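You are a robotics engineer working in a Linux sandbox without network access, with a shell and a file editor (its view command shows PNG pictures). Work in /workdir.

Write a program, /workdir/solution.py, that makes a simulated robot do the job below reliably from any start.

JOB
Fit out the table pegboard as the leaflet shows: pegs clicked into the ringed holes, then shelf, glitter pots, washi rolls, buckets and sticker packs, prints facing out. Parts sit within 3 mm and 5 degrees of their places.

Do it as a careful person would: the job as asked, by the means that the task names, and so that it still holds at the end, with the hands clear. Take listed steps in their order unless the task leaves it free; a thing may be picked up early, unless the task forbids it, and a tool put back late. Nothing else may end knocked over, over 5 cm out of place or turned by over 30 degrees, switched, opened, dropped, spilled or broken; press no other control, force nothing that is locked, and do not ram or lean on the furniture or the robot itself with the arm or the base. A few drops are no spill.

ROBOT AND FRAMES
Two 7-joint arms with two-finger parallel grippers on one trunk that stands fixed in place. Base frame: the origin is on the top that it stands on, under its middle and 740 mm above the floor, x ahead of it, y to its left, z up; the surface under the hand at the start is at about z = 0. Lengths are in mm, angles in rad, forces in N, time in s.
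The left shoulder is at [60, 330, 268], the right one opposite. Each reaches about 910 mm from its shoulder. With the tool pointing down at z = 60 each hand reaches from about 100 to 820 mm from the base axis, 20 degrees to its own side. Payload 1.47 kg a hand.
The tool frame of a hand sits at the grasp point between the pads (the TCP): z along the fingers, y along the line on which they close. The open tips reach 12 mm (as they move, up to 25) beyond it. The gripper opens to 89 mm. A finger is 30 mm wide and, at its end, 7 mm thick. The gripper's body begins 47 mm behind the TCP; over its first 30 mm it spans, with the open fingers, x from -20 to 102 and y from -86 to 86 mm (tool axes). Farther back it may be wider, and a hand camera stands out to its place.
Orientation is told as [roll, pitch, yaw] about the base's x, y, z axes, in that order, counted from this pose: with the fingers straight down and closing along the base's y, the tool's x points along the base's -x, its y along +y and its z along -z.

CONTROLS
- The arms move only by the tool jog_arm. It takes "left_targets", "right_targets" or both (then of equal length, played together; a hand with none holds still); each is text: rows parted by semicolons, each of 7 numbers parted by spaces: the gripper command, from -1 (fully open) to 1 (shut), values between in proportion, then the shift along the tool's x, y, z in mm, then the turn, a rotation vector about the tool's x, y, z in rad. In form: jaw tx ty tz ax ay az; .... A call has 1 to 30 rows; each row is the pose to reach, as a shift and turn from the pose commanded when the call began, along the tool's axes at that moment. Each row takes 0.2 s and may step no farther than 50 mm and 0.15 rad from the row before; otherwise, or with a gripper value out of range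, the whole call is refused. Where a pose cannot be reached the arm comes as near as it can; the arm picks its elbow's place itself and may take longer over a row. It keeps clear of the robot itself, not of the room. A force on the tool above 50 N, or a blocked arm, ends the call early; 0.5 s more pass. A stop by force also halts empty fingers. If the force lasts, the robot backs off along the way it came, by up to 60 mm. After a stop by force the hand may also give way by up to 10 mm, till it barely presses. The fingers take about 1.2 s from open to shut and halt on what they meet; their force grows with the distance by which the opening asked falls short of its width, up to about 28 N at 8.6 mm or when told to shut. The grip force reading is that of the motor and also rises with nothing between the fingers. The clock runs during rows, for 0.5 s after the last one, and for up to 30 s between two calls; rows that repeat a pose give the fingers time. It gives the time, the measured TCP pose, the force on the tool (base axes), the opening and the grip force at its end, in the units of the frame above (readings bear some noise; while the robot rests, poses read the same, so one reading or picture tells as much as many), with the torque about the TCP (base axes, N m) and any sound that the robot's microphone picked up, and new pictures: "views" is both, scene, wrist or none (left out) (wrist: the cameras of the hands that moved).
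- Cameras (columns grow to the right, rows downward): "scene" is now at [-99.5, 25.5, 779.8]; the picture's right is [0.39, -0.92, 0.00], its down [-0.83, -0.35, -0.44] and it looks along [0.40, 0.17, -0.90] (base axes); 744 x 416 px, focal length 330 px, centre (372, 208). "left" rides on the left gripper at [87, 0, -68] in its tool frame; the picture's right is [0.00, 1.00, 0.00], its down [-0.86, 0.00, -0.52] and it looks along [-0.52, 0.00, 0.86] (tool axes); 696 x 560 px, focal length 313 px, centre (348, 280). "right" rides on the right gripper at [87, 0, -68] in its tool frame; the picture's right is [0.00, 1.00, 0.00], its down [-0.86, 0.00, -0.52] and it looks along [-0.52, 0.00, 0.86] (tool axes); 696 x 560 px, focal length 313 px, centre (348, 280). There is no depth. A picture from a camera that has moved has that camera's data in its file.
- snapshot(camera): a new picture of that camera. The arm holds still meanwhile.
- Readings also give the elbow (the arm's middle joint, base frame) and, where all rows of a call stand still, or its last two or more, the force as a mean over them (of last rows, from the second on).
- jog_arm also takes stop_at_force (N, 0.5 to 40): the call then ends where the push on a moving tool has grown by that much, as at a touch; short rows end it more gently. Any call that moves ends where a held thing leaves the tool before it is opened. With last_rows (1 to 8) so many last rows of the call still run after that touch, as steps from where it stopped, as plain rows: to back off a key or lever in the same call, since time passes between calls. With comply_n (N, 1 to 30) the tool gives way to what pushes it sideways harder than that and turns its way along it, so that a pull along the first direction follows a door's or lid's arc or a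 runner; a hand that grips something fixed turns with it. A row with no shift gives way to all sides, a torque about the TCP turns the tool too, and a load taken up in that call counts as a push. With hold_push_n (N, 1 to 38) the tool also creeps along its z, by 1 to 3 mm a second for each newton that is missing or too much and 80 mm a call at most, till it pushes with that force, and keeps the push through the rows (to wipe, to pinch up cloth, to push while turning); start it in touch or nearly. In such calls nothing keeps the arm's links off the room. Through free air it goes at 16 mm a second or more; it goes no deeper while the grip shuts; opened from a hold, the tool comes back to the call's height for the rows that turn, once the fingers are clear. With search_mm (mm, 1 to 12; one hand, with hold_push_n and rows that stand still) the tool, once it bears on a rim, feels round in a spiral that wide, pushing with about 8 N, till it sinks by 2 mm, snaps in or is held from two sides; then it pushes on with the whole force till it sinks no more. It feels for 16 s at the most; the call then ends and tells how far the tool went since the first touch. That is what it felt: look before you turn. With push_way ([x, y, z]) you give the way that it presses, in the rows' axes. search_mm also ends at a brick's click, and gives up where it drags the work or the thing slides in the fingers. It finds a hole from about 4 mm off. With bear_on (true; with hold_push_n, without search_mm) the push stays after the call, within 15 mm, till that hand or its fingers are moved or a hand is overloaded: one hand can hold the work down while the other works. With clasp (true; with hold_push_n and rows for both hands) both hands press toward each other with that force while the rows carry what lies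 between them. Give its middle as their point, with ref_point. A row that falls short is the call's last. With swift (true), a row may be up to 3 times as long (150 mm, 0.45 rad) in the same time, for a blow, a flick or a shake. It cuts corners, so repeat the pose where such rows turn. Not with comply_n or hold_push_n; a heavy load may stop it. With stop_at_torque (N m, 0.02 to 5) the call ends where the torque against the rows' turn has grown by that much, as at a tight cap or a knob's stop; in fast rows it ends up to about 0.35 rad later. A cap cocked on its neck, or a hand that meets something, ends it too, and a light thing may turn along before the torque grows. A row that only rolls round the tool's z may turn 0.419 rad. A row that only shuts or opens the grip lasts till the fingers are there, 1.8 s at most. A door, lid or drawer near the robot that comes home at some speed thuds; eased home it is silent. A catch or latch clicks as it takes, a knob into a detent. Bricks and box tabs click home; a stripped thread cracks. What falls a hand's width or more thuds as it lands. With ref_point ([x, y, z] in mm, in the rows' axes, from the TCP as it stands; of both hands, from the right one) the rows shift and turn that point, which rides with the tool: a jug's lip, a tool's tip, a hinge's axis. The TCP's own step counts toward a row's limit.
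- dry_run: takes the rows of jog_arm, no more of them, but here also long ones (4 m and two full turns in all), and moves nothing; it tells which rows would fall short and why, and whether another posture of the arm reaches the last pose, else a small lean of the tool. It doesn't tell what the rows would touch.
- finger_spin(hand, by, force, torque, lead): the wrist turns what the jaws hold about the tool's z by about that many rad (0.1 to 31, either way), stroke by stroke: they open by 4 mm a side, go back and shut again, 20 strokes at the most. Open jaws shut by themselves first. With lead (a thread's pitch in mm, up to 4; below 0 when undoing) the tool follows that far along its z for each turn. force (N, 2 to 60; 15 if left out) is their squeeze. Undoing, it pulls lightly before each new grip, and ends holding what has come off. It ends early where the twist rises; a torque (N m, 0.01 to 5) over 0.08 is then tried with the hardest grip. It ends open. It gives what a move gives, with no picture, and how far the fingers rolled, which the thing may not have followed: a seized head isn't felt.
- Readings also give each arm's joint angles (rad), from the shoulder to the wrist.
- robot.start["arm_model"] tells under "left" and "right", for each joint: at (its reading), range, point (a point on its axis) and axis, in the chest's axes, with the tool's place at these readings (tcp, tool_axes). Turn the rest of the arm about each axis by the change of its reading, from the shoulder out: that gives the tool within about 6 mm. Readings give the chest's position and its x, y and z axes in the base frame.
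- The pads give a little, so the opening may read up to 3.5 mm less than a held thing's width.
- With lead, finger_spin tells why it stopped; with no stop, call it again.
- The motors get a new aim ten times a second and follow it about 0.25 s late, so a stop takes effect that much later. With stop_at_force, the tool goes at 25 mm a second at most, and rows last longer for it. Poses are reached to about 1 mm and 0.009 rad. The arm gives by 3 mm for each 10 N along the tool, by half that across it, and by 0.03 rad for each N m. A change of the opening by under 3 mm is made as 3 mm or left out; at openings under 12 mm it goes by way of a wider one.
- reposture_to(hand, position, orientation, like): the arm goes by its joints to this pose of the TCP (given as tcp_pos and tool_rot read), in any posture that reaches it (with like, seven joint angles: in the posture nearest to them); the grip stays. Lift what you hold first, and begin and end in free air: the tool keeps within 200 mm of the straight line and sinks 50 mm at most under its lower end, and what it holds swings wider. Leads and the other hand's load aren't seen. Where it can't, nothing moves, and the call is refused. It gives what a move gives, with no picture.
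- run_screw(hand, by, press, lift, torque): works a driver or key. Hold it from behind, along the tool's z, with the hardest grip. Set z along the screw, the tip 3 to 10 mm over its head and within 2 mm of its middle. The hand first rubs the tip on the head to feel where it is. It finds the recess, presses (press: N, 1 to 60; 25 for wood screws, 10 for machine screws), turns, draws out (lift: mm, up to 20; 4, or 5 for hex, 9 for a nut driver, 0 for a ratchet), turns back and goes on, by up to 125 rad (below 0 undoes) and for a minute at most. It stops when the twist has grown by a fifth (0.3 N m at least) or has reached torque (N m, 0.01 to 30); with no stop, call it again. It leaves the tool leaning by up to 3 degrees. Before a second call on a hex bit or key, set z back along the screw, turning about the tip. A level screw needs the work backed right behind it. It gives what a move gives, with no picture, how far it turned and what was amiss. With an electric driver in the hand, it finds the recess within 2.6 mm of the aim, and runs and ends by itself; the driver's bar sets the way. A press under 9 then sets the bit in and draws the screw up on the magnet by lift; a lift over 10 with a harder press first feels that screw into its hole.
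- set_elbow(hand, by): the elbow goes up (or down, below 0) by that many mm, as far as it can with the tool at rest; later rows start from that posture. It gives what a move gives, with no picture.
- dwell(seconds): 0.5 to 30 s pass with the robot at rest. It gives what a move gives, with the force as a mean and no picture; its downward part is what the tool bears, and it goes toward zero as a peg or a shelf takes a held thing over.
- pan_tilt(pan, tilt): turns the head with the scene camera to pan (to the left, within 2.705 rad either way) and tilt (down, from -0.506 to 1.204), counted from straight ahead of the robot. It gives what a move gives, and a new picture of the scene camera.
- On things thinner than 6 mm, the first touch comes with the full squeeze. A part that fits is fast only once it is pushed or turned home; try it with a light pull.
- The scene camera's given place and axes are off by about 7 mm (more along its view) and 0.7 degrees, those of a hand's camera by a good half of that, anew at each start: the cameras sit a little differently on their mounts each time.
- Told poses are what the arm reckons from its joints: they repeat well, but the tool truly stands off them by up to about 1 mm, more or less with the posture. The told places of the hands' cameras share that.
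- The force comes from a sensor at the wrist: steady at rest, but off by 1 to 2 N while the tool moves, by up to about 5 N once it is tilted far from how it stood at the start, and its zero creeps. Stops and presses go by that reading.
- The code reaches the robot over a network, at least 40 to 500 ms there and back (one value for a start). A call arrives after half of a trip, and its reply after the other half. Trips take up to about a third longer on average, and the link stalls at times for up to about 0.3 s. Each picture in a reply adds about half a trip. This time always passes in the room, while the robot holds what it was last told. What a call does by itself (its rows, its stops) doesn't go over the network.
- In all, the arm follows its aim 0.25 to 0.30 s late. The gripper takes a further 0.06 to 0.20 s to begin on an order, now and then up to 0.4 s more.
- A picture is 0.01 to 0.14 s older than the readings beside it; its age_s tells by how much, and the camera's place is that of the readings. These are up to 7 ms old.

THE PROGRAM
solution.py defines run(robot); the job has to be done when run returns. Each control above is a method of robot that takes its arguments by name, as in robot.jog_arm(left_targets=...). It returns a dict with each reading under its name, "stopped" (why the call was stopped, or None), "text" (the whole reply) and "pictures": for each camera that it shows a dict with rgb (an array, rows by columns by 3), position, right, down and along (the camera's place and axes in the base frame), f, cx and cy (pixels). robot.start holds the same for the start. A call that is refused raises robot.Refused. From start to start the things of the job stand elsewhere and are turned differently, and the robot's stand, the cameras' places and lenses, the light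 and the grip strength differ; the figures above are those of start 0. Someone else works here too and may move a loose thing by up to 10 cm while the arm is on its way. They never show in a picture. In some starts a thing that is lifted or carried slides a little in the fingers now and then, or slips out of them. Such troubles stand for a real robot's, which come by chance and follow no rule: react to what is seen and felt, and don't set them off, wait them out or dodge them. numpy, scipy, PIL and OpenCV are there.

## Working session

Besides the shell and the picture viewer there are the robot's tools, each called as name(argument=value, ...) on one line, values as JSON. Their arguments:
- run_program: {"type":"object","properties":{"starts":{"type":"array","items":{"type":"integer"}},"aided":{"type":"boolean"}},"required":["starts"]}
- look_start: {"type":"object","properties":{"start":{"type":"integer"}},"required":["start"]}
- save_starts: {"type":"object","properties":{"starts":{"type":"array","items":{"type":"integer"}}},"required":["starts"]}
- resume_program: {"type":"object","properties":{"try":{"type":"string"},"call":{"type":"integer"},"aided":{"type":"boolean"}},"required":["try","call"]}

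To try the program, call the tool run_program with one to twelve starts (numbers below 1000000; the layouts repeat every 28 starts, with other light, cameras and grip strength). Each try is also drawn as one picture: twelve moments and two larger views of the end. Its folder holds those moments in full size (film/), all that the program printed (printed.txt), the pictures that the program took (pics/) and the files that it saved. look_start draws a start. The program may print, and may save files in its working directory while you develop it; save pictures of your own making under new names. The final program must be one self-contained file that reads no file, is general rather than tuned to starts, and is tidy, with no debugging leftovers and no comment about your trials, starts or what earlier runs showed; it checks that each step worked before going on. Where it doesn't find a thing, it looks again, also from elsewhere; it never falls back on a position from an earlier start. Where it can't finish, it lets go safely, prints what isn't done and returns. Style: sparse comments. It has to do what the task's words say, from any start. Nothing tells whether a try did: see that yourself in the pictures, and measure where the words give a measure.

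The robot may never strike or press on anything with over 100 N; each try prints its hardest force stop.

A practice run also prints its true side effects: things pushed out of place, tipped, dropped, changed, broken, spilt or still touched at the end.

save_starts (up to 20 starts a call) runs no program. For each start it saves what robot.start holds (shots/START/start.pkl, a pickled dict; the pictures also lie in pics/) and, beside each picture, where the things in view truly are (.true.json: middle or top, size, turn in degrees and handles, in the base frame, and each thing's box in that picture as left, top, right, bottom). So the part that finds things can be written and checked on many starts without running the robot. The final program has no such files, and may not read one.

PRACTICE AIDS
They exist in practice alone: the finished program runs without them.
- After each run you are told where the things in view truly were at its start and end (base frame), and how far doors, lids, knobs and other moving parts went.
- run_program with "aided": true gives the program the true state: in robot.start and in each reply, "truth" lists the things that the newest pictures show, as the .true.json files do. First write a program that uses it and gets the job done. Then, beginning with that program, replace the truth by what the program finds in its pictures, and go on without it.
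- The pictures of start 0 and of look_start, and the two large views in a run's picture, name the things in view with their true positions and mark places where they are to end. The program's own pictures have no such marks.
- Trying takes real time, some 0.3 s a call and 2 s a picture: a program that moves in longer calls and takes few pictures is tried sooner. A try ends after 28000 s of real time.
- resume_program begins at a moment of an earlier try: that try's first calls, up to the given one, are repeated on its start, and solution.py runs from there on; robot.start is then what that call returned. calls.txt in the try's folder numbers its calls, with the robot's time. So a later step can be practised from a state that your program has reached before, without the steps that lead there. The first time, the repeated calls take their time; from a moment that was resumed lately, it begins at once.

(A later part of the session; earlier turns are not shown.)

```bash
cd /workdir && cat parts/10_geom.py parts/20_arm.py parts/30_rig.py
```

```text
"""Fits out the table pegboard: pegs, shelf, glitter pots, washi rolls, buckets and sticker packs."""
import copy
import itertools
import warnings
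from collections import namedtuple
from functools import partial

import cv2
import numpy as np
from scipy.optimize import least_squares
from scipy.spatial.transform import Rotation

HANDS = ("left", "right")
OTHER = {"left": "right", "right": "left"}
SIDE = {"left": 1.0, "right": -1.0}
X, Y, Z = np.eye(3)
DEG = np.pi / 180
norm = np.linalg.norm


class Trouble(Exception):
    """A step did not work; it may be tried again."""


class Refusal(Trouble):
    pass


class Impasse(Trouble):
    """It is no use to try again before other parts are out of the way."""


# ---------------------------------------------------------------- poses (4 x 4, mm)

def unit(v):
    return np.asarray(v, float) / (norm(v, axis=-1, keepdims=True) + 1e-12)


def heading(angle):
    return np.array([np.cos(angle), np.sin(angle), 0.0])


def shift(v):
    T = np.eye(4)
    T[:3, 3] = v
    return T


def turn(rotvec):
    T = np.eye(4)
    T[:3, :3] = cv2.Rodrigues(np.array(rotvec, float))[0]
    return T


def frame(origin, z, x):
    z = unit(z)
    x = unit(x - z * np.dot(x, z))
    T = shift(origin)
    T[:3, :3] = np.stack([x, np.cross(z, x), z], 1)
    return T


def inv(T):
    out = np.eye(4)
    out[:3, :3] = T[:3, :3].T
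    out[:3, 3] = -T[:3, :3].T @ T[:3, 3]
    return out


def apply(T, points):
    return np.asarray(points, float) @ np.swapaxes(T[..., :3, :3], -1, -2) + (T[..., None, :3, 3] if T.ndim > 2 else T[:3, 3])


def rotvec_of(T):
    return Rotation.from_matrix(T[..., :3, :3]).as_rotvec()


def angle_between(a, b):
    return float(np.arccos(np.clip(np.dot(unit(a), unit(b)), -1, 1)))


def gap(A, B):
    return float(norm(A[:3, 3] - B[:3, 3])), float(norm(rotvec_of(inv(A) @ B)))


def blend(A, B, s):
    T = A @ turn(rotvec_of(inv(A) @ B) * s)
    T[:3, 3] = A[:3, 3] * (1 - s) + B[:3, 3] * s
    return T


def line(poses, step=12.0, twist=0.08):
    out = [poses[0]]
    for A, B in zip(poses, poses[1:]):
        d, a = gap(A, B)
        n = max(1, int(np.ceil(max(d / step, a / twist))))
        out += [blend(A, B, (i + 1) / n) for i in range(n)]
    return np.array(out)


def wrap(angle, period=2 * np.pi):
    return (angle + period / 2) % period - period / 2


# ---------------------------------------------------------------- arm model

SHOULDER = {h: np.array([60.0, 330.0 * SIDE[h], 268.0]) for h in HANDS}
JOINT_SIGN = {"left": np.array([-1.0, 1, -1, 1, -1, 1, -1]), "right": np.ones(7)}
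JOINT_LOW = np.array([-3.054, -2.024, -3.054, -0.052, -3.054, -1.0, -3.054])
JOINT_HIGH = np.array([3.054, 2.059, 3.054, 2.96, 3.054, 3.106, 3.054])
UPPER_ARM, FOREARM, WRIST = np.array([[52.5, 0, 293.0], [-77.5, 0, 342.5], [-76.0, 0, 246.8]])
FLANGE = np.diag([-1.0, -1.0, 1.0])
FULL_OPEN = 89.0

UPPER_BALLS = np.array([[0, 0, 90, 62], [0, 0, 170, 60], [20, 0, 235, 66], [52.5, 0, 293, 82]], float)
KEEP_OUT = np.array([[52.5 * f, 0, 293 * f, 124] for f in np.linspace(0, 1, 6)])
FORE_BALLS = np.array([[-55, 0, 65, 64], [-77.5, 0, 135, 54], [-77.5, 0, 190, 54], [-77.5, 0, 245, 62],
                       [-77.5, 0, 295, 68], [-77.5, 0, 342.5, 70]], float)
WRIST_BALLS = np.array([[-38, 0, 0, 52], [-76, 0, 0, 52], [-76, 0, 45, 52], [-76, 0, 80, 48]], float)


def about(axis, angle):
    angle = np.asarray(angle, float)
    i, j = (axis + 1) % 3, (axis + 2) % 3
    R = np.zeros(angle.shape + (3, 3))
    R[..., axis, axis] = 1
    R[..., i, i] = R[..., j, j] = np.cos(angle)
    R[..., j, i] = np.sin(angle)
    R[..., i, j] = -np.sin(angle)
    return R


def links(hand, q):
    """Frames of the upper arm, forearm, wrist and tool."""
    q = np.asarray(q, float) * JOINT_SIGN[hand]
    F = np.zeros((4,) + q.shape[:-1] + (4, 4))
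    F[..., 3, 3] = 1
    R, P = F[..., :3, :3], F[..., :3, 3]
    R[0] = about(2, q[..., 0]) @ about(1, q[..., 1]) @ about(2, q[..., 2])
    R[1] = R[0] @ about(1, q[..., 3])
    R[2] = R[1] @ about(2, q[..., 4]) @ about(1, q[..., 5])
    R[3] = R[2] @ about(2, q[..., 6]) @ FLANGE
    P[0] = SHOULDER[hand]
    for i, link in enumerate((UPPER_ARM, FOREARM, WRIST)):
        P[i + 1] = P[i] + R[i] @ link
    return F


def jacobian(hand, Q):
    F = links(hand, Q)
    R, P = F[..., :3, :3], F[..., :3, 3]
    second = about(2, Q[:, 0] * JOINT_SIGN[hand][0])[:, :, 1]
    axes = np.stack([second * 0 + Z, second, R[0, :, :, 2], R[0, :, :, 1], R[1, :, :, 2], R[2, :, :, 1], R[2, :, :, 2]], 1)
    axes = axes * JOINT_SIGN[hand][:, None]
    lever = P[3][:, None] - np.swapaxes(P[[0, 0, 0, 1, 2, 2, 3]], 0, 1)
    return np.swapaxes(np.concatenate([np.cross(axes, lever) / 1000, axes], 2), 1, 2), F[3]


def nimbleness(hand, Q):
    """Zero for a posture in which there is a way that the tool can't move."""
    J = jacobian(hand, Q)[0]
    return np.sqrt(np.maximum(np.linalg.eigvalsh(J @ np.swapaxes(J, 1, 2))[:, 0], 0))


def unlike(hand, a, b):
    """About the angle by which two postures differ; joints that stand in line may make up for each other."""
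    return norm((links(hand, a) - links(hand, b))[:3, ..., :3, :3], axis=(-1, -2)).max(0) / np.sqrt(2)


def joint_room(Q):
    return np.minimum(Q - JOINT_LOW, JOINT_HIGH - Q).min(-1)


def postures(hand, T, count=60):
    """Joint angles that reach T, sampled over the last joint."""
    q7 = np.linspace(JOINT_LOW[6], JOINT_HIGH[6], count)
    R6 = T[:3, :3] @ FLANGE @ about(2, -q7)
    reach = T[:3, 3] - R6 @ WRIST - SHOULDER[hand]
    a, b = norm(UPPER_ARM), norm(FOREARM)
    bend = ((reach ** 2).sum(1) - a * a - b * b) / (2 * a * b)
    q4 = np.arccos(np.clip(bend, -1, 1)) + np.arcsin(UPPER_ARM[0] / a) - np.arcsin(FOREARM[0] / b)
    in4 = about(1, -q4) @ UPPER_ARM + FOREARM
    in6 = np.einsum("nji,nj->ni", R6, reach)
    sine = -in6[:, 1] / in4[:, 0]
    ok = (abs(bend) < 0.96) & (abs(sine) < 1)
    q7, R6, q4, in4, in6, sine = (v[ok] for v in (q7, R6, q4, in4, in6, sine))
    found = []
    for q5 in (np.arcsin(sine), wrap(np.pi - np.arcsin(sine))):
        q6 = wrap(np.arctan2(in4[:, 0] * np.cos(q5), in4[:, 2]) - np.arctan2(in6[:, 0], in6[:, 2]))
        R = R6 @ about(1, -q6) @ about(2, -q5) @ about(1, -q4)
        for s in (1, -1):
            found.append(np.stack([np.arctan2(s * R[:, 1, 2], s * R[:, 0, 2]), s * np.arccos(np.clip(R[:, 2, 2], -1, 1)),
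                                   np.arctan2(s * R[:, 2, 1], -s * R[:, 2, 0]), q4, q5, q6, q7], 1))
    Q = np.vstack(found) * JOINT_SIGN[hand]
    return Q[joint_room(Q) > 0.1]


def follow(hand, Q, path):
    """Postures along a tool path when the joints move least, from each of Q, and how far each gets."""
    Q, track, good = np.array(Q, float), [], []
    least = np.minimum(joint_room(Q) - 0.01, 0.06)
    for goal in path:
        ok = True
        for _ in range(2):
            J, T = jacobian(hand, Q)
            error = np.hstack([(goal[:3, 3] - T[:, :3, 3]) / 1000, rotvec_of(goal[:3, :3] @ np.swapaxes(T[:, :3, :3], 1, 2))])
            Jt = np.swapaxes(J, 1, 2)
            step = (Jt @ np.linalg.solve(J @ Jt + 1e-6 * np.eye(6), error[..., None]))[..., 0]
            Q = Q + np.clip(step, -0.5, 0.5)
            ok = ok & (abs(step).max(1) < 0.4)
        good.append(ok & (joint_room(Q) > least) & (norm(error[:, :3], axis=1) < 0.004) & (Q[:, 3] > 0.6))
        track.append(Q)
    return np.stack(track, 1), np.logical_and.accumulate(np.stack(good, 1), 1)


def fingertip(opening):
    return np.interp(opening, [40, 58, 75, 89], [25, 22, 17.5, 12])


def hand_balls(opening):
    """The gripper as balls (x, y, z, radius) in the tool frame."""
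    tip, half = fingertip(opening), opening / 2
    knuckle = np.array([np.interp(opening, [0, 22, 58, 89], v) for v in ([43, 53, 67, 78], [-45, -50, -57, -67])])
    pivot = np.array([half + 9, tip - 45])
    balls = []
    for s in (1, -1):
        balls += [(x, s * (half + 3.5), tip - d, 3.5) for x in (-12, -6, 0, 6, 12) for d in (3, 9)]
        balls += [(x, s * (half + 6.5), tip - d, 6.5) for x in (-9, 0, 9) for d in (17, 26, 35)]
        for f in (0, 0.35, 0.7, 1):
            y, z = pivot + (knuckle - pivot) * f
            balls += [(x, s * y, z, 9) for x in (-6, 6)]
        balls += [(x, s * y, -56, 10) for x in (-12, 7, 25) for y in (14, 42)]
        balls += [(6, s * 24, -78, 32), (2, s * 17, -110, 39), (0, s * 13, -140, 40)]
        balls += [(-49, s * 7, z, 16.5) for z in (-89, -108)]
    balls += [(92, 0, -78, 22.5), (70, 0, -92, 9), (55, 0, -102, 9)]
    return np.array(balls, float)


def placed(T, balls):
    centres = apply(T, balls[:, :3])
    return np.concatenate([centres, np.broadcast_to(balls[:, 3:], centres.shape[:-1] + (1,))], -1)


def arm_balls(F):
    return [placed(T, balls) for T, balls in zip(F, (UPPER_BALLS, FORE_BALLS, WRIST_BALLS))]


def ball_gap(a, b):
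    return (norm(a[..., :, None, :3] - b[..., None, :, :3], axis=-1) - a[..., :, None, 3] - b[..., None, :, 3]).min((-1, -2))


def box(T, size):
    return T, np.array(size, float) / 2, False


def drum(T, diameter, height):
    return T, np.array([diameter, diameter, height], float) / 2, True


def clearance(balls, solids):
    """Least distance from a set of balls (or each of several sets) to boxes and drums."""
    least = np.full(balls.shape[:-2], 200.0)
    low, high = (balls[..., :3] - balls[..., 3:]).reshape(-1, 3).min(0), (balls[..., :3] + balls[..., 3:]).reshape(-1, 3).max(0)
    for T, half, is_round in solids:
        extent = abs(T[:3, :3]) @ half + 60
        if (T[:3, 3] - extent > high).any() or (T[:3, 3] + extent < low).any():
            continue
        local = (balls[..., :3] - T[:3, 3]) @ T[:3, :3]
        a, b, c = local[..., 0], local[..., 1], abs(local[..., 2]) - half[2]
        if is_round:
            a = b = np.sqrt(a * a + b * b) - half[0]
            outside = np.maximum(a, 0) ** 2 + np.maximum(c, 0) ** 2
        else:
            a, b = abs(a) - half[0], abs(b) - half[1]
            outside = np.maximum(a, 0) ** 2 + np.maximum(b, 0) ** 2 + np.maximum(c, 0) ** 2
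        distance = np.sqrt(outside) + np.minimum(np.maximum(np.maximum(a, b), c), 0)
        least = np.minimum(least, (distance - balls[..., 3]).min(-1))
    return least


def cast(origins, rays, solids, margin=0.0):
    """How far each ray goes before it meets one of the solids."""
    origins, rays = np.broadcast_arrays(origins, rays)
    depth = np.full(rays.shape[:-1], 1e4)
    for T, half, is_round in solids:
        start, way, half = (origins - T[:3, 3]) @ T[:3, :3], rays @ T[:3, :3] + 1e-7, half + margin
        middle, span = -start / way, half / abs(way)
        if is_round:
            flat = (way[..., :2] ** 2).sum(-1, keepdims=True)
            middle[..., :2] = -(start * way)[..., :2].sum(-1, keepdims=True) / flat
            inside = half[0] ** 2 - ((start + way * middle)[..., :2] ** 2).sum(-1, keepdims=True)
            span[..., :2] = np.sqrt(np.maximum(inside, 0) / flat)
        near, far = np.maximum((middle - span).max(-1), 0), (middle + span).min(-1)
        depth = np.where(near < far, np.minimum(depth, near), depth)
    return depth


# ---------------------------------------------------------------- moving

LEVEL_TOOL = np.diag([-1.0, 1.0, -1.0])
COLUMN = {h: drum(shift(SHOULDER[h] * (1, 1, 0) + 165 * Z), 128, 330) for h in HANDS}
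TRUNK = [drum(shift(150 * Z), 96, 300), box(shift((-85, 0, 530)), (230, 90, 660))]
TABLE = box(shift(-100 * Z), (4000, 4000, 200))
CLUTTER = box(shift(-50 * Z), (4000, 4000, 200))
PARK = {h: np.array([1.3 * SIDE[h], -0.15, 0, 1.55, 0, 1.7, 0]) * JOINT_SIGN[h] for h in HANDS}
JOINT_COST = np.array([1.0, 1.2, 0.9, 0.8, 0.6, 0.7, 0.35])
JOINT_SPREAD = np.array([1.0, 0.8, 1.0, 0.8, 1.2, 1.0, 1.2])
JOINT_RANGE = np.maximum(JOINT_LOW + 0.12, [-9, -9, -9, 0.75, -9, -9, -9]), JOINT_HIGH - 0.12
ROOM, TIGHT, STRIDE, TWIST = 20.0, 14.0, 36.0, 0.12
BUMP = 10.0
NO_LOAD = np.zeros((0, 4))
HAND_BULK = np.array([[0, 0, -10, 25], [0, 0, -90, 55], [92, 0, -78, 30], [0, 0, -170, 60], [0, 0, -247, 70]], float)
Move = namedtuple("Move", "cost hand index path first last")


class Rig:
    """The robot together with a model of the room; plans and makes moves that keep clear."""

    def __init__(self, robot):
        self.robot = robot
        self.now = robot.start
        self.solids = {"floors": [TABLE]}
        self.asked = dict.fromkeys(HANDS, FULL_OPEN)
        self.load = dict.fromkeys(HANDS, NO_LOAD)
        self.over_table = None
        self.random = np.random.default_rng(0)
        self.clicks = 0

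    def call(self, control, **arguments):
        try:
            reply = getattr(self.robot, control)(**arguments)
        except self.robot.Refused as refusal:
            raise Refusal(f"{control} was refused: {refusal}") from None
        self.now = {**self.now, **reply}
        self.clicks += "heard: snap" in reply.get("text", "")
        return reply

    def tool(self, hand):
        T = shift(self.now[hand + "_tcp_pos"])
        T[:3, :3] = Rotation.from_euler("xyz", self.now[hand + "_tool_rot"]).as_matrix() @ LEVEL_TOOL
        return T

    def joints(self, hand):
        return np.array(self.now[hand + "_joint angles"])

    def opening(self, hand):
        return self.now[hand + "_opening"]

    def force(self, hand):
        return np.array(self.now[hand + "_contact_force"])

    def room(self, ignore=()):
        return [solid for name, group in self.solids.items() if name not in ignore for solid in group]

    def tool_balls(self, hand):
        return np.vstack([hand_balls(self.opening(hand)), self.load[hand]])

    def body(self, hand, q=None, balls=None):
        F = links(hand, self.joints(hand) if q is None else q)
        return np.vstack(arm_balls(F) + [placed(F[3], self.tool_balls(hand) if balls is None else balls)])

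    def barred(self, hand, q=None, balls=None):
        """The room that an arm denies the other: the controller keeps a wide berth of the upper arm."""
        q = self.joints(hand) if q is None else q
        return np.vstack([self.body(hand, q, balls), placed(links(hand, q)[0], KEEP_OUT)])

    def hand_room(self, poses, balls, ignore=()):
        """Clearance of the hand at each pose; it may come close to what things stand on."""
        balls = placed(np.asarray(poses), balls)
        room = clearance(balls, self.room((*ignore, "floors")) + TRUNK + list(COLUMN.values()))
        return np.where(clearance(balls, self.solids["floors"]) > 0.4, room, -50)

    def arm_room(self, hand, Q, balls, other=None):
        """Clearance of the links from the room, and of the whole arm from the rest of the robot and from singular postures."""
        F = links(hand, Q)
        upper, fore, wrist = arm_balls(F)
        tool = placed(F[3], balls)
        lower = np.concatenate([fore[..., 2:, :], wrist], -2)
        whole = np.concatenate([upper[..., 1:, :], fore, wrist], -2)
        least = np.minimum(clearance(whole, self.room() + TRUNK + [COLUMN[OTHER[hand]]]), clearance(fore, [CLUTTER]))
        least = np.minimum(least, np.minimum(clearance(lower, [COLUMN[hand]]) + 12, (nimbleness(hand, Q) - 0.03) * 600))
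        least = np.minimum(least, ball_gap(np.concatenate([wrist, tool[..., ::2, :]], -2), upper) + 5)
        least = np.minimum(least, ball_gap(tool[..., ::2, :], fore[..., :4, :]) + 10)
        other = self.barred(OTHER[hand]) if other is None else other
        mine = np.concatenate([whole, tool], -2)
        flat = mine.reshape(-1, 4)
        near = ((other[:, :3] > flat[:, :3].min(0) - 240) & (other[:, :3] < flat[:, :3].max(0) + 240)).all(1)
        if near.any():
            least = np.minimum(least, ball_gap(mine, other[near]) - 5)
        return least

    @staticmethod
    def strain(hand, Q, near):
        """How awkward each posture is, and how far from the posture near."""
        nimble, elbow = nimbleness(hand, Q), links(hand, Q)[1][:, 2, 3]
        return (0.35 * abs(Q - near) @ JOINT_COST + 6 * np.maximum(0.45 - joint_room(Q), 0) + 30 * np.maximum(0.08 - nimble, 0)
                + np.maximum(480 - elbow, 0) / 120 + 0.6 * np.maximum(abs(Q[:, [0, 2, 4]]) - 1.7, 0).sum(1))

    def posture(self, hand, path, balls, near, other=None):
        """(cost, first posture, last posture) of the best way for the arm to take the tool along a path."""
        path = line(path, 30, 0.12)
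        Q = postures(hand, path[-1])
        if not len(Q):
            return None
        cost = self.strain(hand, Q, near)
        order = np.argsort(cost)[:40]
        room = self.arm_room(hand, Q[order], balls, other)
        order, room = order[room > 5], room[room > 5]
        if not len(order):
            return None
        cost = cost[order] + np.maximum(30 - room, 0) / 20
        best = np.argsort(cost)[:8]
        tracks, ok = follow(hand, Q[order[best]], path[::-1])
        for track, c in zip(tracks[ok[:, -1]], cost[best][ok[:, -1]]):
            if self.arm_room(hand, track, balls, other).min() > 5:
                return c + 6 * max(0.3 - joint_room(track).min(), 0), track[-1], track[0]
        return None

    def rate(self, hand, paths, balls, margin, ignore=(), near=None, costs=0.0, other=None):
        """For each tool path what its tightness costs, and a guess of its whole cost; infinite where it won't do."""
        near = self.joints(hand) if near is None else near
        reach = norm(paths[..., :3, 3] - 247 * paths[..., :3, 2] - SHOULDER[hand], axis=-1)
        index = np.flatnonzero(((reach < 730) & (reach > 140)).all(1))
        tight, guess = np.full((2, len(paths)), np.inf)
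        if len(index):
            room = self.hand_room(paths[index], balls, ignore).min(1)
            if other is not None:
                room[ball_gap(placed(paths[index, 0], HAND_BULK), other) < 0] = -50
            tight[index] = np.where(room > margin, np.maximum(margin + 11 - room, 0) / 6 + np.maximum(3 - room, 0), np.inf)
        tight += costs
        for n in np.argsort(tight + np.maximum(reach.max(1) - 520, 0) / 100)[:min(70, np.isfinite(tight).sum())]:
            Q = postures(hand, paths[n, len(paths[n]) // 2], 30)
            if len(Q):
                guess[n] = tight[n] + self.strain(hand, Q, near).min()
        return tight, guess

    def choose(self, hand, paths, balls, margin, ignore=(), near=None, costs=0.0, other=None, tries=5):
        """The best of several tool paths: clear of the room and easy on the arm."""
        paths, near = np.asarray(paths), self.joints(hand) if near is None else near
        other = self.barred(OTHER[hand]) if other is None else other
        tight, guess = self.rate(hand, paths, balls, margin, ignore, near, costs, other)
        best, failures = None, 0
        for n in np.argsort(guess)[:np.isfinite(guess).sum()]:
            if failures > tries or best and guess[n] > best.cost - 0.15:
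                break
            found = self.hand_room(line(paths[n]), balls, ignore).min() > margin and self.posture(hand, paths[n], balls, near, other)
            if not found:
                failures += 1
            elif best is None or tight[n] + found[0] < best.cost:
                best = Move(tight[n] + found[0], hand, n, paths[n], *found[1:])
        return best

    def can_follow(self, hand, path, balls=None):
        track, ok = follow(hand, self.joints(hand)[None], line([self.tool(hand)] + list(path), 20))
        return bool(ok[0, -1]) and self.arm_room(hand, track[0], self.tool_balls(hand) if balls is None else balls).min() > 0

    def route(self, hand, goal):
        """A way to the posture goal; a load is carried low and over the table, if it can be."""
        for leeway in (0, 90, 1000) if len(self.load[hand]) else (1000,):
            way = self.connect(hand, goal, leeway)
            if way is not None:
                return way
        raise Trouble("no clear way for the arm")

    def connect(self, hand, goal, leeway):
        """A short clear way through joint space, in small steps: two trees grow from its ends till they meet."""
        start, balls, other = self.joints(hand), self.tool_balls(hand), self.barred(OTHER[hand])
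        solids = self.room() + TRUNK + list(COLUMN.values())
        ends = links(hand, np.array([start, goal]))[3]
        corners = np.vstack([ends[:, :3, 3] - 25, ends[:, :3, 3] + (25, 25, 70), self.over_table])

        def room(Q):
            T = links(hand, Q)[3]
            least = np.minimum(clearance(placed(T, balls), solids), self.arm_room(hand, Q, balls, other) + 10)
            inside = (T[:, :3, 3] > corners.min(0) - leeway) & (T[:, :3, 3] < corners.max(0) + leeway)
            return np.where(inside.all(1), least, -50)

        at_ends = np.minimum(room(np.array([start, goal])), ROOM) - 2
        grain = 0.05 if at_ends.min() > 10 else 0.025

        def reach(a, b):
            """The last clear posture on the line from a to b."""
            Q = np.linspace(a, b, int(abs(a - b) @ JOINT_COST / grain) + 2)
            need = np.minimum(ROOM, np.minimum(at_ends[0] + 25 * abs(Q - start) @ JOINT_COST, at_ends[1] + 25 * abs(Q - goal) @ JOINT_COST))
            for first in range(1, len(Q), 16):
                clear = room(Q[first:first + 16]) >= need[first:first + 16]
                if not clear.all():
                    return Q[max(first + np.argmin(clear) - 3, 0)]
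            return b

        def grow(tree, target):
            branch = tree[np.argmin(norm((np.array([branch[-1] for branch in tree]) - target) * JOINT_COST, axis=1))]
            tree.append(branch + [reach(branch[-1], target)])
            return tree[-1][-1]

        trees = [[[start]], [[goal]]]
        for tree, T in zip(trees, ends):
            for way in (Z, -T[:3, 2], Z - X, -X):
                track, ok = follow(hand, tree[0], [shift(unit(way) * d) @ T for d in range(25, 175, 25)])
                for q in track[ok][1::2]:
                    grow(tree, q)
        for n in range(400 if leeway > 100 else 200):
            target = start + (goal - start) * self.random.random() + self.random.normal(0, min(0.2 + n / 60, 1.1), 7) * JOINT_SPREAD
            node = grow(trees[n % 2], np.clip(target, *JOINT_RANGE)) if n else start
            if grow(trees[1 - n % 2], node) is node:
                break
        else:
            return None
        way = (trees[0][-1] if n else [start]) + trees[1][-1][::-1]
        for _ in range(40 * (len(way) > 2)):
            marks = np.r_[0, np.cumsum(norm(np.diff(way, axis=0) * JOINT_COST, axis=1))]
            cut = np.sort(np.clip(self.random.uniform(-0.2, 1.2, 2), 0, 1)) * marks[-1]
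            a, b = np.array([np.interp(cut, marks, joint) for joint in np.transpose(way)]).T
            if norm((a - b) * JOINT_COST) < cut[1] - cut[0] - 0.05 and reach(a, b) is b:
                way = [q for q, m in zip(way, marks) if m < cut[0]] + [a, b] + [q for q, m in zip(way, marks) if m > cut[1]]
        return np.vstack([self.steps(hand, a, b) for a, b in zip(way, way[1:]) if abs(a - b).max() > 1e-6] or [goal[None]])

    @staticmethod
    def steps(hand, a, b):
        T = links(hand, np.linspace(a, b, 13))[3]
        distance, angle = np.max([gap(A, B) for A, B in zip(T, T[1:])], 0) * 12
        return np.linspace(a, b, int(max(distance / STRIDE, angle / TWIST, abs(a - b).max() / 0.16)) + 2)[1:]

    def swing_elbow(self, hand, q):
        T = links(hand, q)[3]
        with warnings.catch_warnings():
            warnings.simplefilter("ignore")
            orientation = Rotation.from_matrix(T[:3, :3] @ LEVEL_TOOL).as_euler("xyz")
        self.call("reposture_to", hand=hand, position=T[:3, 3].tolist(), orientation=orientation.tolist(), like=q.tolist())

    def travel(self, hand, goal, end=None):
        """To the posture goal. The tool goes by rows; where the elbow strays from the plan it is set right."""
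        balls, way, troubles = self.tool_balls(hand), self.route(hand, goal), 0
        while len(way):
            path = links(hand, way)[3]
            track, ok = (v[0] for v in follow(hand, self.joints(hand)[None], path))
            stray = unlike(hand, track, way)
            ok &= (stray < 0.55) & (self.arm_room(hand, track, balls) > np.minimum(self.arm_room(hand, way, balls) - 4, 8))
            count = len(way) if ok.all() else int(np.argmin(ok))
            arrives = count == len(way) and stray[-1] < 0.25
            if count and not arrives:
                space = clearance(placed(path[:count], balls), self.room())
                count = int(np.argmax(np.minimum(space, 90) + 200 * stray[:count])) + 1
            if count == len(way) and end is not None:
                path[-1] = end
            if count:
                self.glide(hand, path[:count], 2 * arrives)
            if arrives:
                break
            try:
                self.swing_elbow(hand, way[max(count - 1, 0)])
                self.expect(hand, path[max(count - 1, 0)])
                astray = unlike(hand, self.joints(hand), way[max(count - 1, 0)]) > 0.3
            except Refusal:
                astray = True
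            troubles += astray
            if troubles > 3:
                raise Trouble(f"the {hand} arm does not take the posture")
            way = self.route(hand, goal) if astray else way[max(count, 1):]

    def glide(self, hand, path, rest):
        """Takes the tool along a path, briskly in the open and by feel where it is tight; it backs off from what it meets."""
        poses = np.array([self.tool(hand), *path])
        space = clearance(placed(poses, self.tool_balls(hand)), self.room())
        tight = np.minimum(space[:-1], space[1:]) < TIGHT
        for leg in np.split(np.arange(len(path)), np.flatnonzero(np.diff(tight)) + 1):
            pace = dict(step=15, stop_at_force=BUMP) if tight[leg[0]] else dict(step=STRIDE + 5)
            stopped = self.jog(hand, path[leg], rest=rest * (leg[-1] == len(path) - 1), **pace)
            if stopped and "force" in stopped or norm(self.force(hand)) > BUMP + 3:
                passed = np.argmin([distance + 100 * angle for distance, angle in map(partial(gap, self.tool(hand)), poses)])
                self.jog(hand, [poses[max(passed - 1, 0)]], step=8)
                raise Trouble(f"the {hand} hand touched something")
            if stopped or gap(self.tool(hand), path[leg[-1]])[0] > 20:
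                break
        self.expect(hand, path[-1])

    def expect(self, hand, T):
        if not self.now["stopped"] and 4 < gap(self.tool(hand), T)[0] < 20:
            self.jog(hand, [T], step=15, rest=1)
        distance, angle = gap(self.tool(hand), T)
        if self.now["stopped"] or distance > 6 or angle > 0.06:
            raise Trouble(f"the {hand} arm did not get through ({self.now['stopped']})")

    def parked(self, hand):
        return unlike(hand, self.joints(hand), PARK[hand]) < 0.35

    def park(self, hand):
        if not self.parked(hand):
            self.travel(hand, np.r_[PARK[hand][:6], np.clip(self.joints(hand)[6], -2.2, 2.2)])

    def make_way(self, hand):
        """Parks the other arm, and this one first if it blocks that."""
        try:
            self.park(OTHER[hand])
        except Trouble:
            self.park(hand)
            self.park(OTHER[hand])

    def jog(self, hand, path=(), opening=None, step=25.0, rest=0, **options):
        """Take the tool along straight lines through the poses of path, then rest for some rows."""
        if opening is not None:
            self.asked[hand] = float(np.clip(opening, 0, FULL_OPEN))
        jaw = 1 - 2 * self.asked[hand] / FULL_OPEN
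        base = self.tool(hand)
        poses = list(line([base] + list(path), step, TWIST + 0.02)[1:])
        if poses and step > 20:
            poses.insert(-1, blend(([base] + poses)[-2], poses[-1], 0.75))
        poses += (poses[-1:] or [base]) * max(rest, 0 if poses else 1)
        while poses:
            part, poses = [inv(base) @ T for T in poses[:30]], poses[30:]
            rows = ";".join(" ".join(f"{v:.4f}" for v in (jaw, *T[:3, 3], *rotvec_of(T))) for T in part)
            self.call("jog_arm", **{hand + "_targets": rows}, **options)
            base = base @ part[-1]
            if self.now["stopped"] or gap(self.tool(hand), base)[0] > 20:
                break
        return self.now["stopped"]

    def come_to_rest(self):
        for _ in range(4):
            before = [self.tool(hand) for hand in HANDS]
            self.call("dwell", seconds=0.5)
            if all(d < 0.25 and a < 0.0025 for d, a in map(gap, before, map(self.tool, HANDS))):
                break
```

```bash
cd /workdir && cat parts/90_job.py
```

```text
# ---------------------------------------------------------------- the job

Hold = namedtuple("Hold", "hand part grasp")
STEADY = np.array([1.5, 0.8, 1.5, 0.01, 0.02, 0.01])
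SLIDING = np.array([4, 0.5, 4, 0.012, 0.12, 0.012])
HANGING = np.array([4, 1.5, 1.5, 0.05, 0.05, 0.07])
TIPPED = np.array([7, 7, 3, 0.3, 0.3, 1.5])
TOUCH, SQUEEZE, CLICK, PRESS = 6.0, 12.0, 18.0, 26.0
PECKS = np.vstack([0 * Z, 1.6 * ring_of(6), 3.0 * ring_of(12)])
THREADS = [0 * Y, 2.5 * Y, -2.5 * Y, 2.5 * Z, -2.5 * Z]


class Job:
    def __init__(self, robot):
        self.rig = Rig(robot)
        self.eyes = Eyes(self.rig)
        self.stock = Stock(self.rig, self.eyes)
        self.planner = Planner(self.rig, self.stock)
        self.hold = None

    # ---- holding

    def keep(self, hand, part, grasp):
        self.hold = Hold(hand, part, grasp)
        self.rig.load[hand] = placed(inv(grasp.pose), part.kind.load)
        part.socket, part.hung, part.fallen = None, False, False
        self.stock.note(part, None)

    def held_pose(self):
        return self.rig.tool(self.hold.hand) @ inv(self.hold.grasp.pose)

    def grips(self, hand, grasp):
        return max(grasp.width - 4.5, 0.8) < self.rig.opening(hand) < grasp.width + 3.5

    def assure(self):
        if not self.grips(self.hold.hand, self.hold.grasp):
            raise Trouble("it slipped out of the fingers")

    def let_go(self):
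        self.assure()
        hand, part, grasp = self.hold
        self.stock.note(part, self.held_pose())
        self.rig.jog(hand, opening=grasp.gape, rest=3)
        self.hold, self.rig.load[hand] = None, NO_LOAD

    def lose(self, part, position):
        part.last_seen, part.socket, part.doubted = position, None, []
        part.fallen, part.hung, part.done = True, False, False
        self.stock.note(part, None)

    def recover(self):
        """After a trouble: a part that has left the fingers is on its place, if it was near, or else on the table."""
        self.rig.call("dwell", seconds=1.0)
        if self.hold and not self.grips(self.hold.hand, self.hold.grasp):
            (hand, part, _), pose = self.hold, self.held_pose()
            self.hold, self.rig.load[hand] = None, NO_LOAD
            self.lose(part, pose[:3, 3])
            if gap(pose, self.stock.goal(part))[0] < 45:
                part.hung, part.fallen = True, False
                self.stock.note(part, self.stock.goal(part))

    # ---- going up to things

    def fail(self, hand, T, why):
        self.planner.failed.append((hand, T))
        raise Trouble(why)

    def approach(self, move, opening=None, alone=True):
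        if alone:
            self.rig.make_way(move.hand)
        if opening is not None:
            self.rig.jog(move.hand, opening=opening)
        try:
            self.rig.travel(move.hand, move.first, move.path[0])
        except Trouble as trouble:
            self.fail(move.hand, move.path[0], str(trouble))

    def clear_for(self, hand, part, grasp, path, margin=-0.5):
        """Makes sure that the hand can go along a path, if need be by parking the other."""
        rig, balls = self.rig, hand_balls(grasp.gape)
        if rig.hand_room(line(path), balls, [part.name]).min() < margin:
            raise Trouble("the way to it is not clear")
        if not rig.can_follow(hand, path, balls):
            rig.park(OTHER[hand])
        if not rig.can_follow(hand, path, balls):
            self.fail(hand, path[0], "the arm can't follow")

    def feel(self, hand, path, force=TOUCH):
        """Goes along a path and tells whether something stopped it; the last bit is a move of its own, which makes it exact."""
        *way, before, end = [self.rig.tool(hand), *path]
        nearly = blend(end, before, min(4 / (gap(before, end)[0] + 0.1), 0.5))
        legs = [*way, before, nearly][1:], [end]
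        return any(self.rig.jog(hand, leg, step=12, rest=1, stop_at_force=force) for leg in legs) or gap(self.rig.tool(hand), end)[0] > 3

    def seize(self, hand, grasp, before, at):
        rig = self.rig
        if not self.feel(hand, [blend(at, before, 0.66), at]) or gap(rig.tool(hand), at)[0] < 3:
            rig.jog(hand, opening=grasp.width - SQUEEZE, rest=3)
            if self.grips(hand, grasp):
                return
        rig.jog(hand, opening=grasp.gape, rest=2)
        rig.jog(hand, [before], step=15)
        self.fail(hand, at, "the fingers missed it")

    # ---- looking at the work

    def watch(self, hand, part, pose, twice=True):
        """Views of a part at the fingers by this hand and the other; and what takes true poses to those this arm tells."""
        solids = self.rig.room(("floors", "surroundings", part.name))
        points = apply(pose, part.kind.edges[::len(part.kind.edges) // 12, :3])
        views = [self.eyes.view(hand), twice and self.eyes.look_across(hand, points, solids)]
        views = list(filter(None, views))
        errors = [self.eyes.anchor(view, self.stock.hiders(part) + part.kind.at(pose)) for view in views]
        return views, errors[0]

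    def measure(self, views, error):
        """Finds how the part lies in the fingers."""
        self.assure()
        hand, part, grasp = self.hold
        tool, swing = inv(error) @ self.rig.tool(hand), 1 if part.misses or part.kind in (PEG, SHELF, PACK) else 0.25
        spreads = STEADY, SLIDING * (1, 1, 1, 1, swing, 1), SLIDING * (3, 1, 3, 1, 2 * swing, 1)
        pose = retrace(part.kind, part.colour, tool @ inv(grasp.pose), views, spreads, tool, self.stock.hiders())
        self.keep(hand, part, grasp._replace(pose=inv(pose) @ tool))

    def slid(self, view, error):
        hand, part, grasp = self.hold
        tool = inv(error) @ self.rig.tool(hand)
        pose = fit(part.kind, tool @ inv(grasp.pose), [view], SLIDING / 8, tool, (1.5, 1, 0.8))
        likely, other = relocate(part.kind, part.colour, pose, [view], SLIDING, tool)
        distance, angle = gap(part.kind.aligned(other, pose), pose)
        return distance > 2.5 or angle > 3 * DEG or likely > likeness(part.kind, part.colour, pose[None], [view])[0] + 0.08

    def examine(self):
        """Looks at the held part, a peg only where in doubt; returns what takes true poses to those that the arm tells."""
        hand, part, _ = self.hold
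        if part.kind is PEG and not part.misses:
            (view,), error = self.watch(hand, part, self.held_pose(), False)
            if not self.slid(view, error):
                return error
        views, error = self.watch(hand, part, self.held_pose())
        self.measure(views, error)
        if part.kind is POT:
            shelf, hiders = self.stock.shelf, self.stock.hiders(self.stock.shelf) + POT.at(self.held_pose())
            seen = fit(SHELF, shelf.pose, views, (1, 1, 0.3, 0.004, 0.004, 0.004), shelf.pose, (2, 1.2, 0.8), hiders)
            self.stock.note(shelf, seen)
        return error

    def check(self, part, views):
        """Finds a part on the board and judges whether it is in its place; False where it is not to be seen."""
        stock, goal = self.stock, self.stock.goal(part)
        likely, pose = relocate(part.kind, part.colour, part.pose, views, HANGING, self.eyes.board, stock.hiders(part))
        part.done = False
        if likely < part.kind.sure - 0.15:
            return False
        if part.kind is POT and relocate(POT, part.colour, goal @ ON_SIDE, views, TIPPED, solids=stock.hiders(part), count=2500)[0] > likely:
            return False
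        stock.note(part, part.kind.aligned(pose, goal))
        miss, angle = (part.pose - goal)[:3, 3] @ self.eyes.board[:3, :3], gap(part.pose, goal)[1]
        limits, turned = ((4, 4, 3), 6) if part.kind is POT else ((2.1, 3, 3), 3.4) if part.mends < 2 else ((2.8, 3, 3), 4.6)
        part.done, part.trouble = (abs(miss) < limits).all() and angle < turned * DEG, "it is off its place"
        return True

    # ---- the steps

    def pick(self, part, plan):
        rig, stock, hand, grasp = self.rig, self.stock, plan.hand, plan.grasp
        self.approach(plan.move, grasp.gape)
        views = list(filter(None, [self.eyes.view(hand), part.socket is None and self.eyes.look_beside(hand)]))
        if not stock.confirm(part, views):
            stock.doubt(part)
            stock.seek(part)
            raise Trouble("it was not where it had been")
        stock.review(views, part.fallen)
        before, at, lifted = path = self.planner.pick_paths(part, grasp)[plan.move.index]
        self.clear_for(hand, part, grasp, path, BRUSH - 1 if part.fallen else -0.5)
        stock.doubt(part)
        self.seize(hand, grasp, before, at)
        self.keep(hand, part, grasp)
        if rig.jog(hand, [blend(at, lifted, 0.3)], step=4) or rig.jog(hand, [lifted], step=15):
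            raise Trouble(rig.now["stopped"])

    def slide(self, part, move):
        rig, hand, (before, start, end, _) = self.rig, move.hand, move.path
        self.approach(move, 0)
        self.planner.failed.append((hand, start))
        self.lose(part, (part.pose + end - start)[:3, 3])
        part.slides += 1
        self.feel(hand, [blend(start, before, 0.4), shift(3 * Z) @ start], 4)
        tool = rig.tool(hand)
        if gap(tool, start)[0] < 9:
            rig.jog(hand, [tool] * 5 + [shift((end - start)[:3, 3]) @ tool], step=4, hold_push_n=4, push_way=(-tool[2, :3]).tolist())
            rig.jog(hand, [shift(5 * Z) @ rig.tool(hand)], step=4)
        self.feel(hand, [back(rig.tool(hand), 40)])

    def place(self, move):
        hand, part, _ = self.hold
        self.approach(move)
        path = self.examine() @ self.planner.place_paths(part, self.hold.grasp)[move.index]
        distance, angle = gap(path[0], self.rig.tool(hand))
        if distance < 12 and angle < 8 * DEG:
            self.put_on(path)

    def put_on(self, path):
        rig, (hand, part, grasp) = self.rig, self.hold
        self.clear_for(hand, part, grasp, path)
        clicks = rig.clicks
        {PEG: self.seat, POT: self.peck}.get(part.kind, self.thread)(hand, *path[:-1])
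        self.let_go()
        self.stock.note(part, self.stock.goal(part))
        part.hung = True
        rig.jog(hand, [back(rig.tool(hand), WITHDRAW)], step=12)
        if part.kind is PEG:
            part.done, part.trouble = rig.clicks > clicks, "it has not clicked in"
        else:
            self.check(part, self.watch(hand, part, part.pose)[0])

    def back_out(self, hand, path, why):
        self.assure()
        self.hold.part.misses += 1
        self.rig.jog(hand, path, step=8)
        raise Trouble(why)

    def seat(self, hand, before, goal):
        rig, inward, clicks = self.rig, self.eyes.board[:3, 0], self.rig.clicks
        self.feel(hand, [before, shift(-inward * 21) @ goal])
        self.assure()
        rig.jog(hand, rest=3, hold_push_n=CLICK, search_mm=4, push_way=(inward @ goal[:3, :3]).tolist())
        if rig.clicks == clicks:
            part = self.hold.part
            part.misses += 1
            error = self.examine()
            short = (inv(error) @ self.held_pose() - self.stock.goal(part))[:3, 3] @ self.eyes.board[:3, :3]
            if short[0] < -11 or norm(short[1:]) > 4:
                self.back_out(hand, [shift(-inward * 30) @ rig.tool(hand)], "the hole was not found")

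    def peck(self, hand, *path):
        """Tries spots round the goal till the pot sinks into its recess."""
        rig, (*entry, goal), heights = self.rig, path, []

        def lower(offset):
            aim, raised = shift(offset) @ goal, shift(10 * Z) @ rig.tool(hand)
            rig.jog(hand, [raised, shift((raised - aim)[2, 3] * Z) @ aim], step=4, rest=1)
            rig.jog(hand, [shift(-10 * Z) @ aim], step=2, rest=1, stop_at_force=2.5)
            self.assure()
            return (rig.tool(hand) - goal)[2, 3]

        for offset in PECKS if not self.feel(hand, entry) else ():
            heights.append(lower(offset))
            if heights[0] < 2.5 or heights[-1] < max(heights) - 7:
                return
            if heights[-1] > min(heights) + 7 and lower(PECKS[np.argmin(heights)]) < max(heights) - 7:
                return
        self.back_out(hand, [shift(20 * Z) @ rig.tool(hand)], "the recess was not found")

    def thread(self, hand, *path):
        """Takes the part in over its peg and lowers it."""
        *entry, goal = path
        for offset in THREADS:
            way = [shift(self.eyes.board[:3, :3] @ offset) @ T for T in entry]
            if not self.feel(hand, way):
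                self.feel(hand, [goal], 4)
                return
            self.assure()
            self.rig.jog(hand, way[:1], step=8)
        self.back_out(hand, entry[:1], "it does not go over the peg")

    def press(self, part, plan):
        """Pushes a peg home with the shut fingers."""
        rig, hand, inward, clicks = self.rig, plan.hand, self.eyes.board[:3, 0], self.rig.clicks
        self.approach(plan.move, 0)
        before, home = self.watch(hand, part, part.pose, False)[1] @ plan.move.path
        part.mends += 1
        touched = self.feel(hand, [before, shift(inward * 4) @ home])
        if touched:
            rig.jog(hand, rest=15, hold_push_n=PRESS + 3 * min(part.mends, 3), push_way=(inward @ home[:3, :3]).tolist())
            part.done = rig.clicks > clicks or part.mends > 1 and (rig.tool(hand) - home)[:3, 3] @ inward > -2
        rig.jog(hand, [before], step=12)
        if not touched:
            self.lose(part, part.pose[:3, 3])

    def mend(self, part, plan):
        """Looks closely at a part on the board, and sets it right where it is off."""
        hand, grasp = plan.hand, plan.grasp
        self.approach(plan.move, grasp.gape)
        views, error = self.watch(hand, part, part.pose)
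        if not self.check(part, views):
            return self.lose(part, part.pose[:3, 3])
        if not part.done:
            part.mends += 1
            doubt = shift(np.clip((part.pose - self.stock.goal(part))[0, 3] / 3, -0.9, 0.9) * X * (part.kind is not POT))
            before, at, raised, *_ = path = error @ self.planner.mend_paths(part, grasp)[plan.move.index]
            self.clear_for(hand, part, grasp, path)
            self.seize(hand, grasp, before, at)
            self.keep(hand, part, grasp)
            self.feel(hand, [raised])
            self.put_on(doubt @ self.examine() @ self.planner.place_paths(part, self.hold.grasp)[plan.move.index][-3:])

    def hand_over(self, meeting):
        rig, (giver, part, _) = self.rig, self.hold
        taker = OTHER[giver]
        self.approach(meeting.give)
        self.approach(meeting.take, meeting.grasp.gape, alone=False)
        self.measure([self.eyes.view(hand) for hand in HANDS], np.eye(4))
        at = self.held_pose() @ meeting.grasp.pose
        self.seize(taker, meeting.grasp, back(at, APPROACH), at)
        rig.jog(giver, opening=self.hold.grasp.gape, rest=3)
        rig.load[giver] = NO_LOAD
        self.keep(taker, part, meeting.grasp)
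        rig.jog(giver, [back(rig.tool(giver), WITHDRAW)], step=15)

    def set_down(self, move):
        hand, part, grasp = self.hold
        self.approach(move)
        at = self.examine() @ move.path[1] @ inv(grasp.pose) @ self.hold.grasp.pose
        self.feel(hand, [shift(30 * Z) @ at, shift(-(LEEWAY + 4) * Z) @ at], 4)
        self.let_go()
        part.fallen = True
        self.rig.jog(hand, [back(self.rig.tool(hand), APPROACH)], step=15)

    def carry_on(self):
        planner, (hand, part, grasp) = self.planner, self.hold
        move = planner.placing(hand, part, grasp)
        if move:
            return self.place(move)
        move = planner.relay(hand, part, grasp, planner.placers(part)) or planner.staging(hand, part, grasp)
        if not move:
            raise Trouble("no way to take it on")
        return (self.hand_over if isinstance(move, Meeting) else self.set_down)(move)

    def advance(self, part):
        """Takes the part one step nearer to its place."""
        if self.hold:
            return self.carry_on()
        if part.pose is None:
            return self.stock.seek(part)
        plan = self.planner.mending(part) if part.hung else self.planner.fetching(part)
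        if not plan and not part.hung:
            self.stock.seek(part)
            plan = self.planner.fetching(part)
            move = not plan and part.slides < 5 and self.planner.sliding(part)
            if move:
                return self.slide(part, move)
        if not plan:
            raise Impasse("the hands can't get at it")
        return (self.pick if not part.hung else self.press if part.kind is PEG else self.mend)(part, plan)

    def put_away(self):
        """Frees the hand: the part goes on a free spot, or else straight down."""
        for careful in (True, True, False):
            if self.hold is None:
                return
            try:
                move = careful and self.planner.staging(*self.hold)
                if move:
                    self.set_down(move)
                elif not careful:
                    hand, height = self.hold.hand, self.held_pose()[2, 3]
                    self.feel(hand, [shift(-height * Z) @ self.rig.tool(hand)])
                    self.hold.part.fallen = True
                    self.let_go()
                    self.rig.jog(hand, [shift(height * Z) @ self.rig.tool(hand)])
            except Trouble:
                self.recover()

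    def work_on(self, part, patient):
        enough = min(part.troubles + 5, 15)
        for _ in range(16):
            if part.done or part.troubles >= enough or patient and self.stock.hemmed_in(part):
                break
            try:
                self.advance(part)
            except Trouble as trouble:
                part.troubles, part.trouble = part.troubles + 1, str(trouble)
                self.recover()
                if isinstance(trouble, Impasse):
                    break
        self.put_away()

    def fit_out(self):
        for kind, patient in itertools.product((PEG, SHELF, POT, ROLL, BUCKET, PACK), (True, False, False)):
            for part in self.stock.of(kind):
                if all(need.hung for need in part.needs):
                    self.work_on(part, patient)

    def inspect(self):
        """Looks over both halves of the board; what seems amiss is no longer taken as done."""
        stock, eyes = self.stock, self.eyes
        for column in (1, 5):
            target = apply(eyes.board, hole(column, 1.4) - 30 * X)
            views = list(filter(None, (eyes.look_from(target, (24, 12, 38), 330, (a, a - 15, a + 15)) for a in (150, 210))))
            for view in views:
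                eyes.anchor(view, stock.hiders())
            for part in stock.parts:
                if views and part.done and part.kind is not PEG and abs(part.pose[1, 3] - target[1]) < 2 * PITCH:
                    part.mends = max(part.mends, 2)
                    self.check(part, views)


def run(robot):
    job = Job(robot)
    try:
        job.stock.survey()
        job.fit_out()
        job.inspect()
        job.fit_out()
        for hand in HANDS:
            job.rig.make_way(hand)
    except Trouble as trouble:
        print(f"Stopped: {trouble}.")
    for part in job.stock.parts:
        if not part.done:
            print(f"Not done: {part.name} ({part.trouble}).")
```

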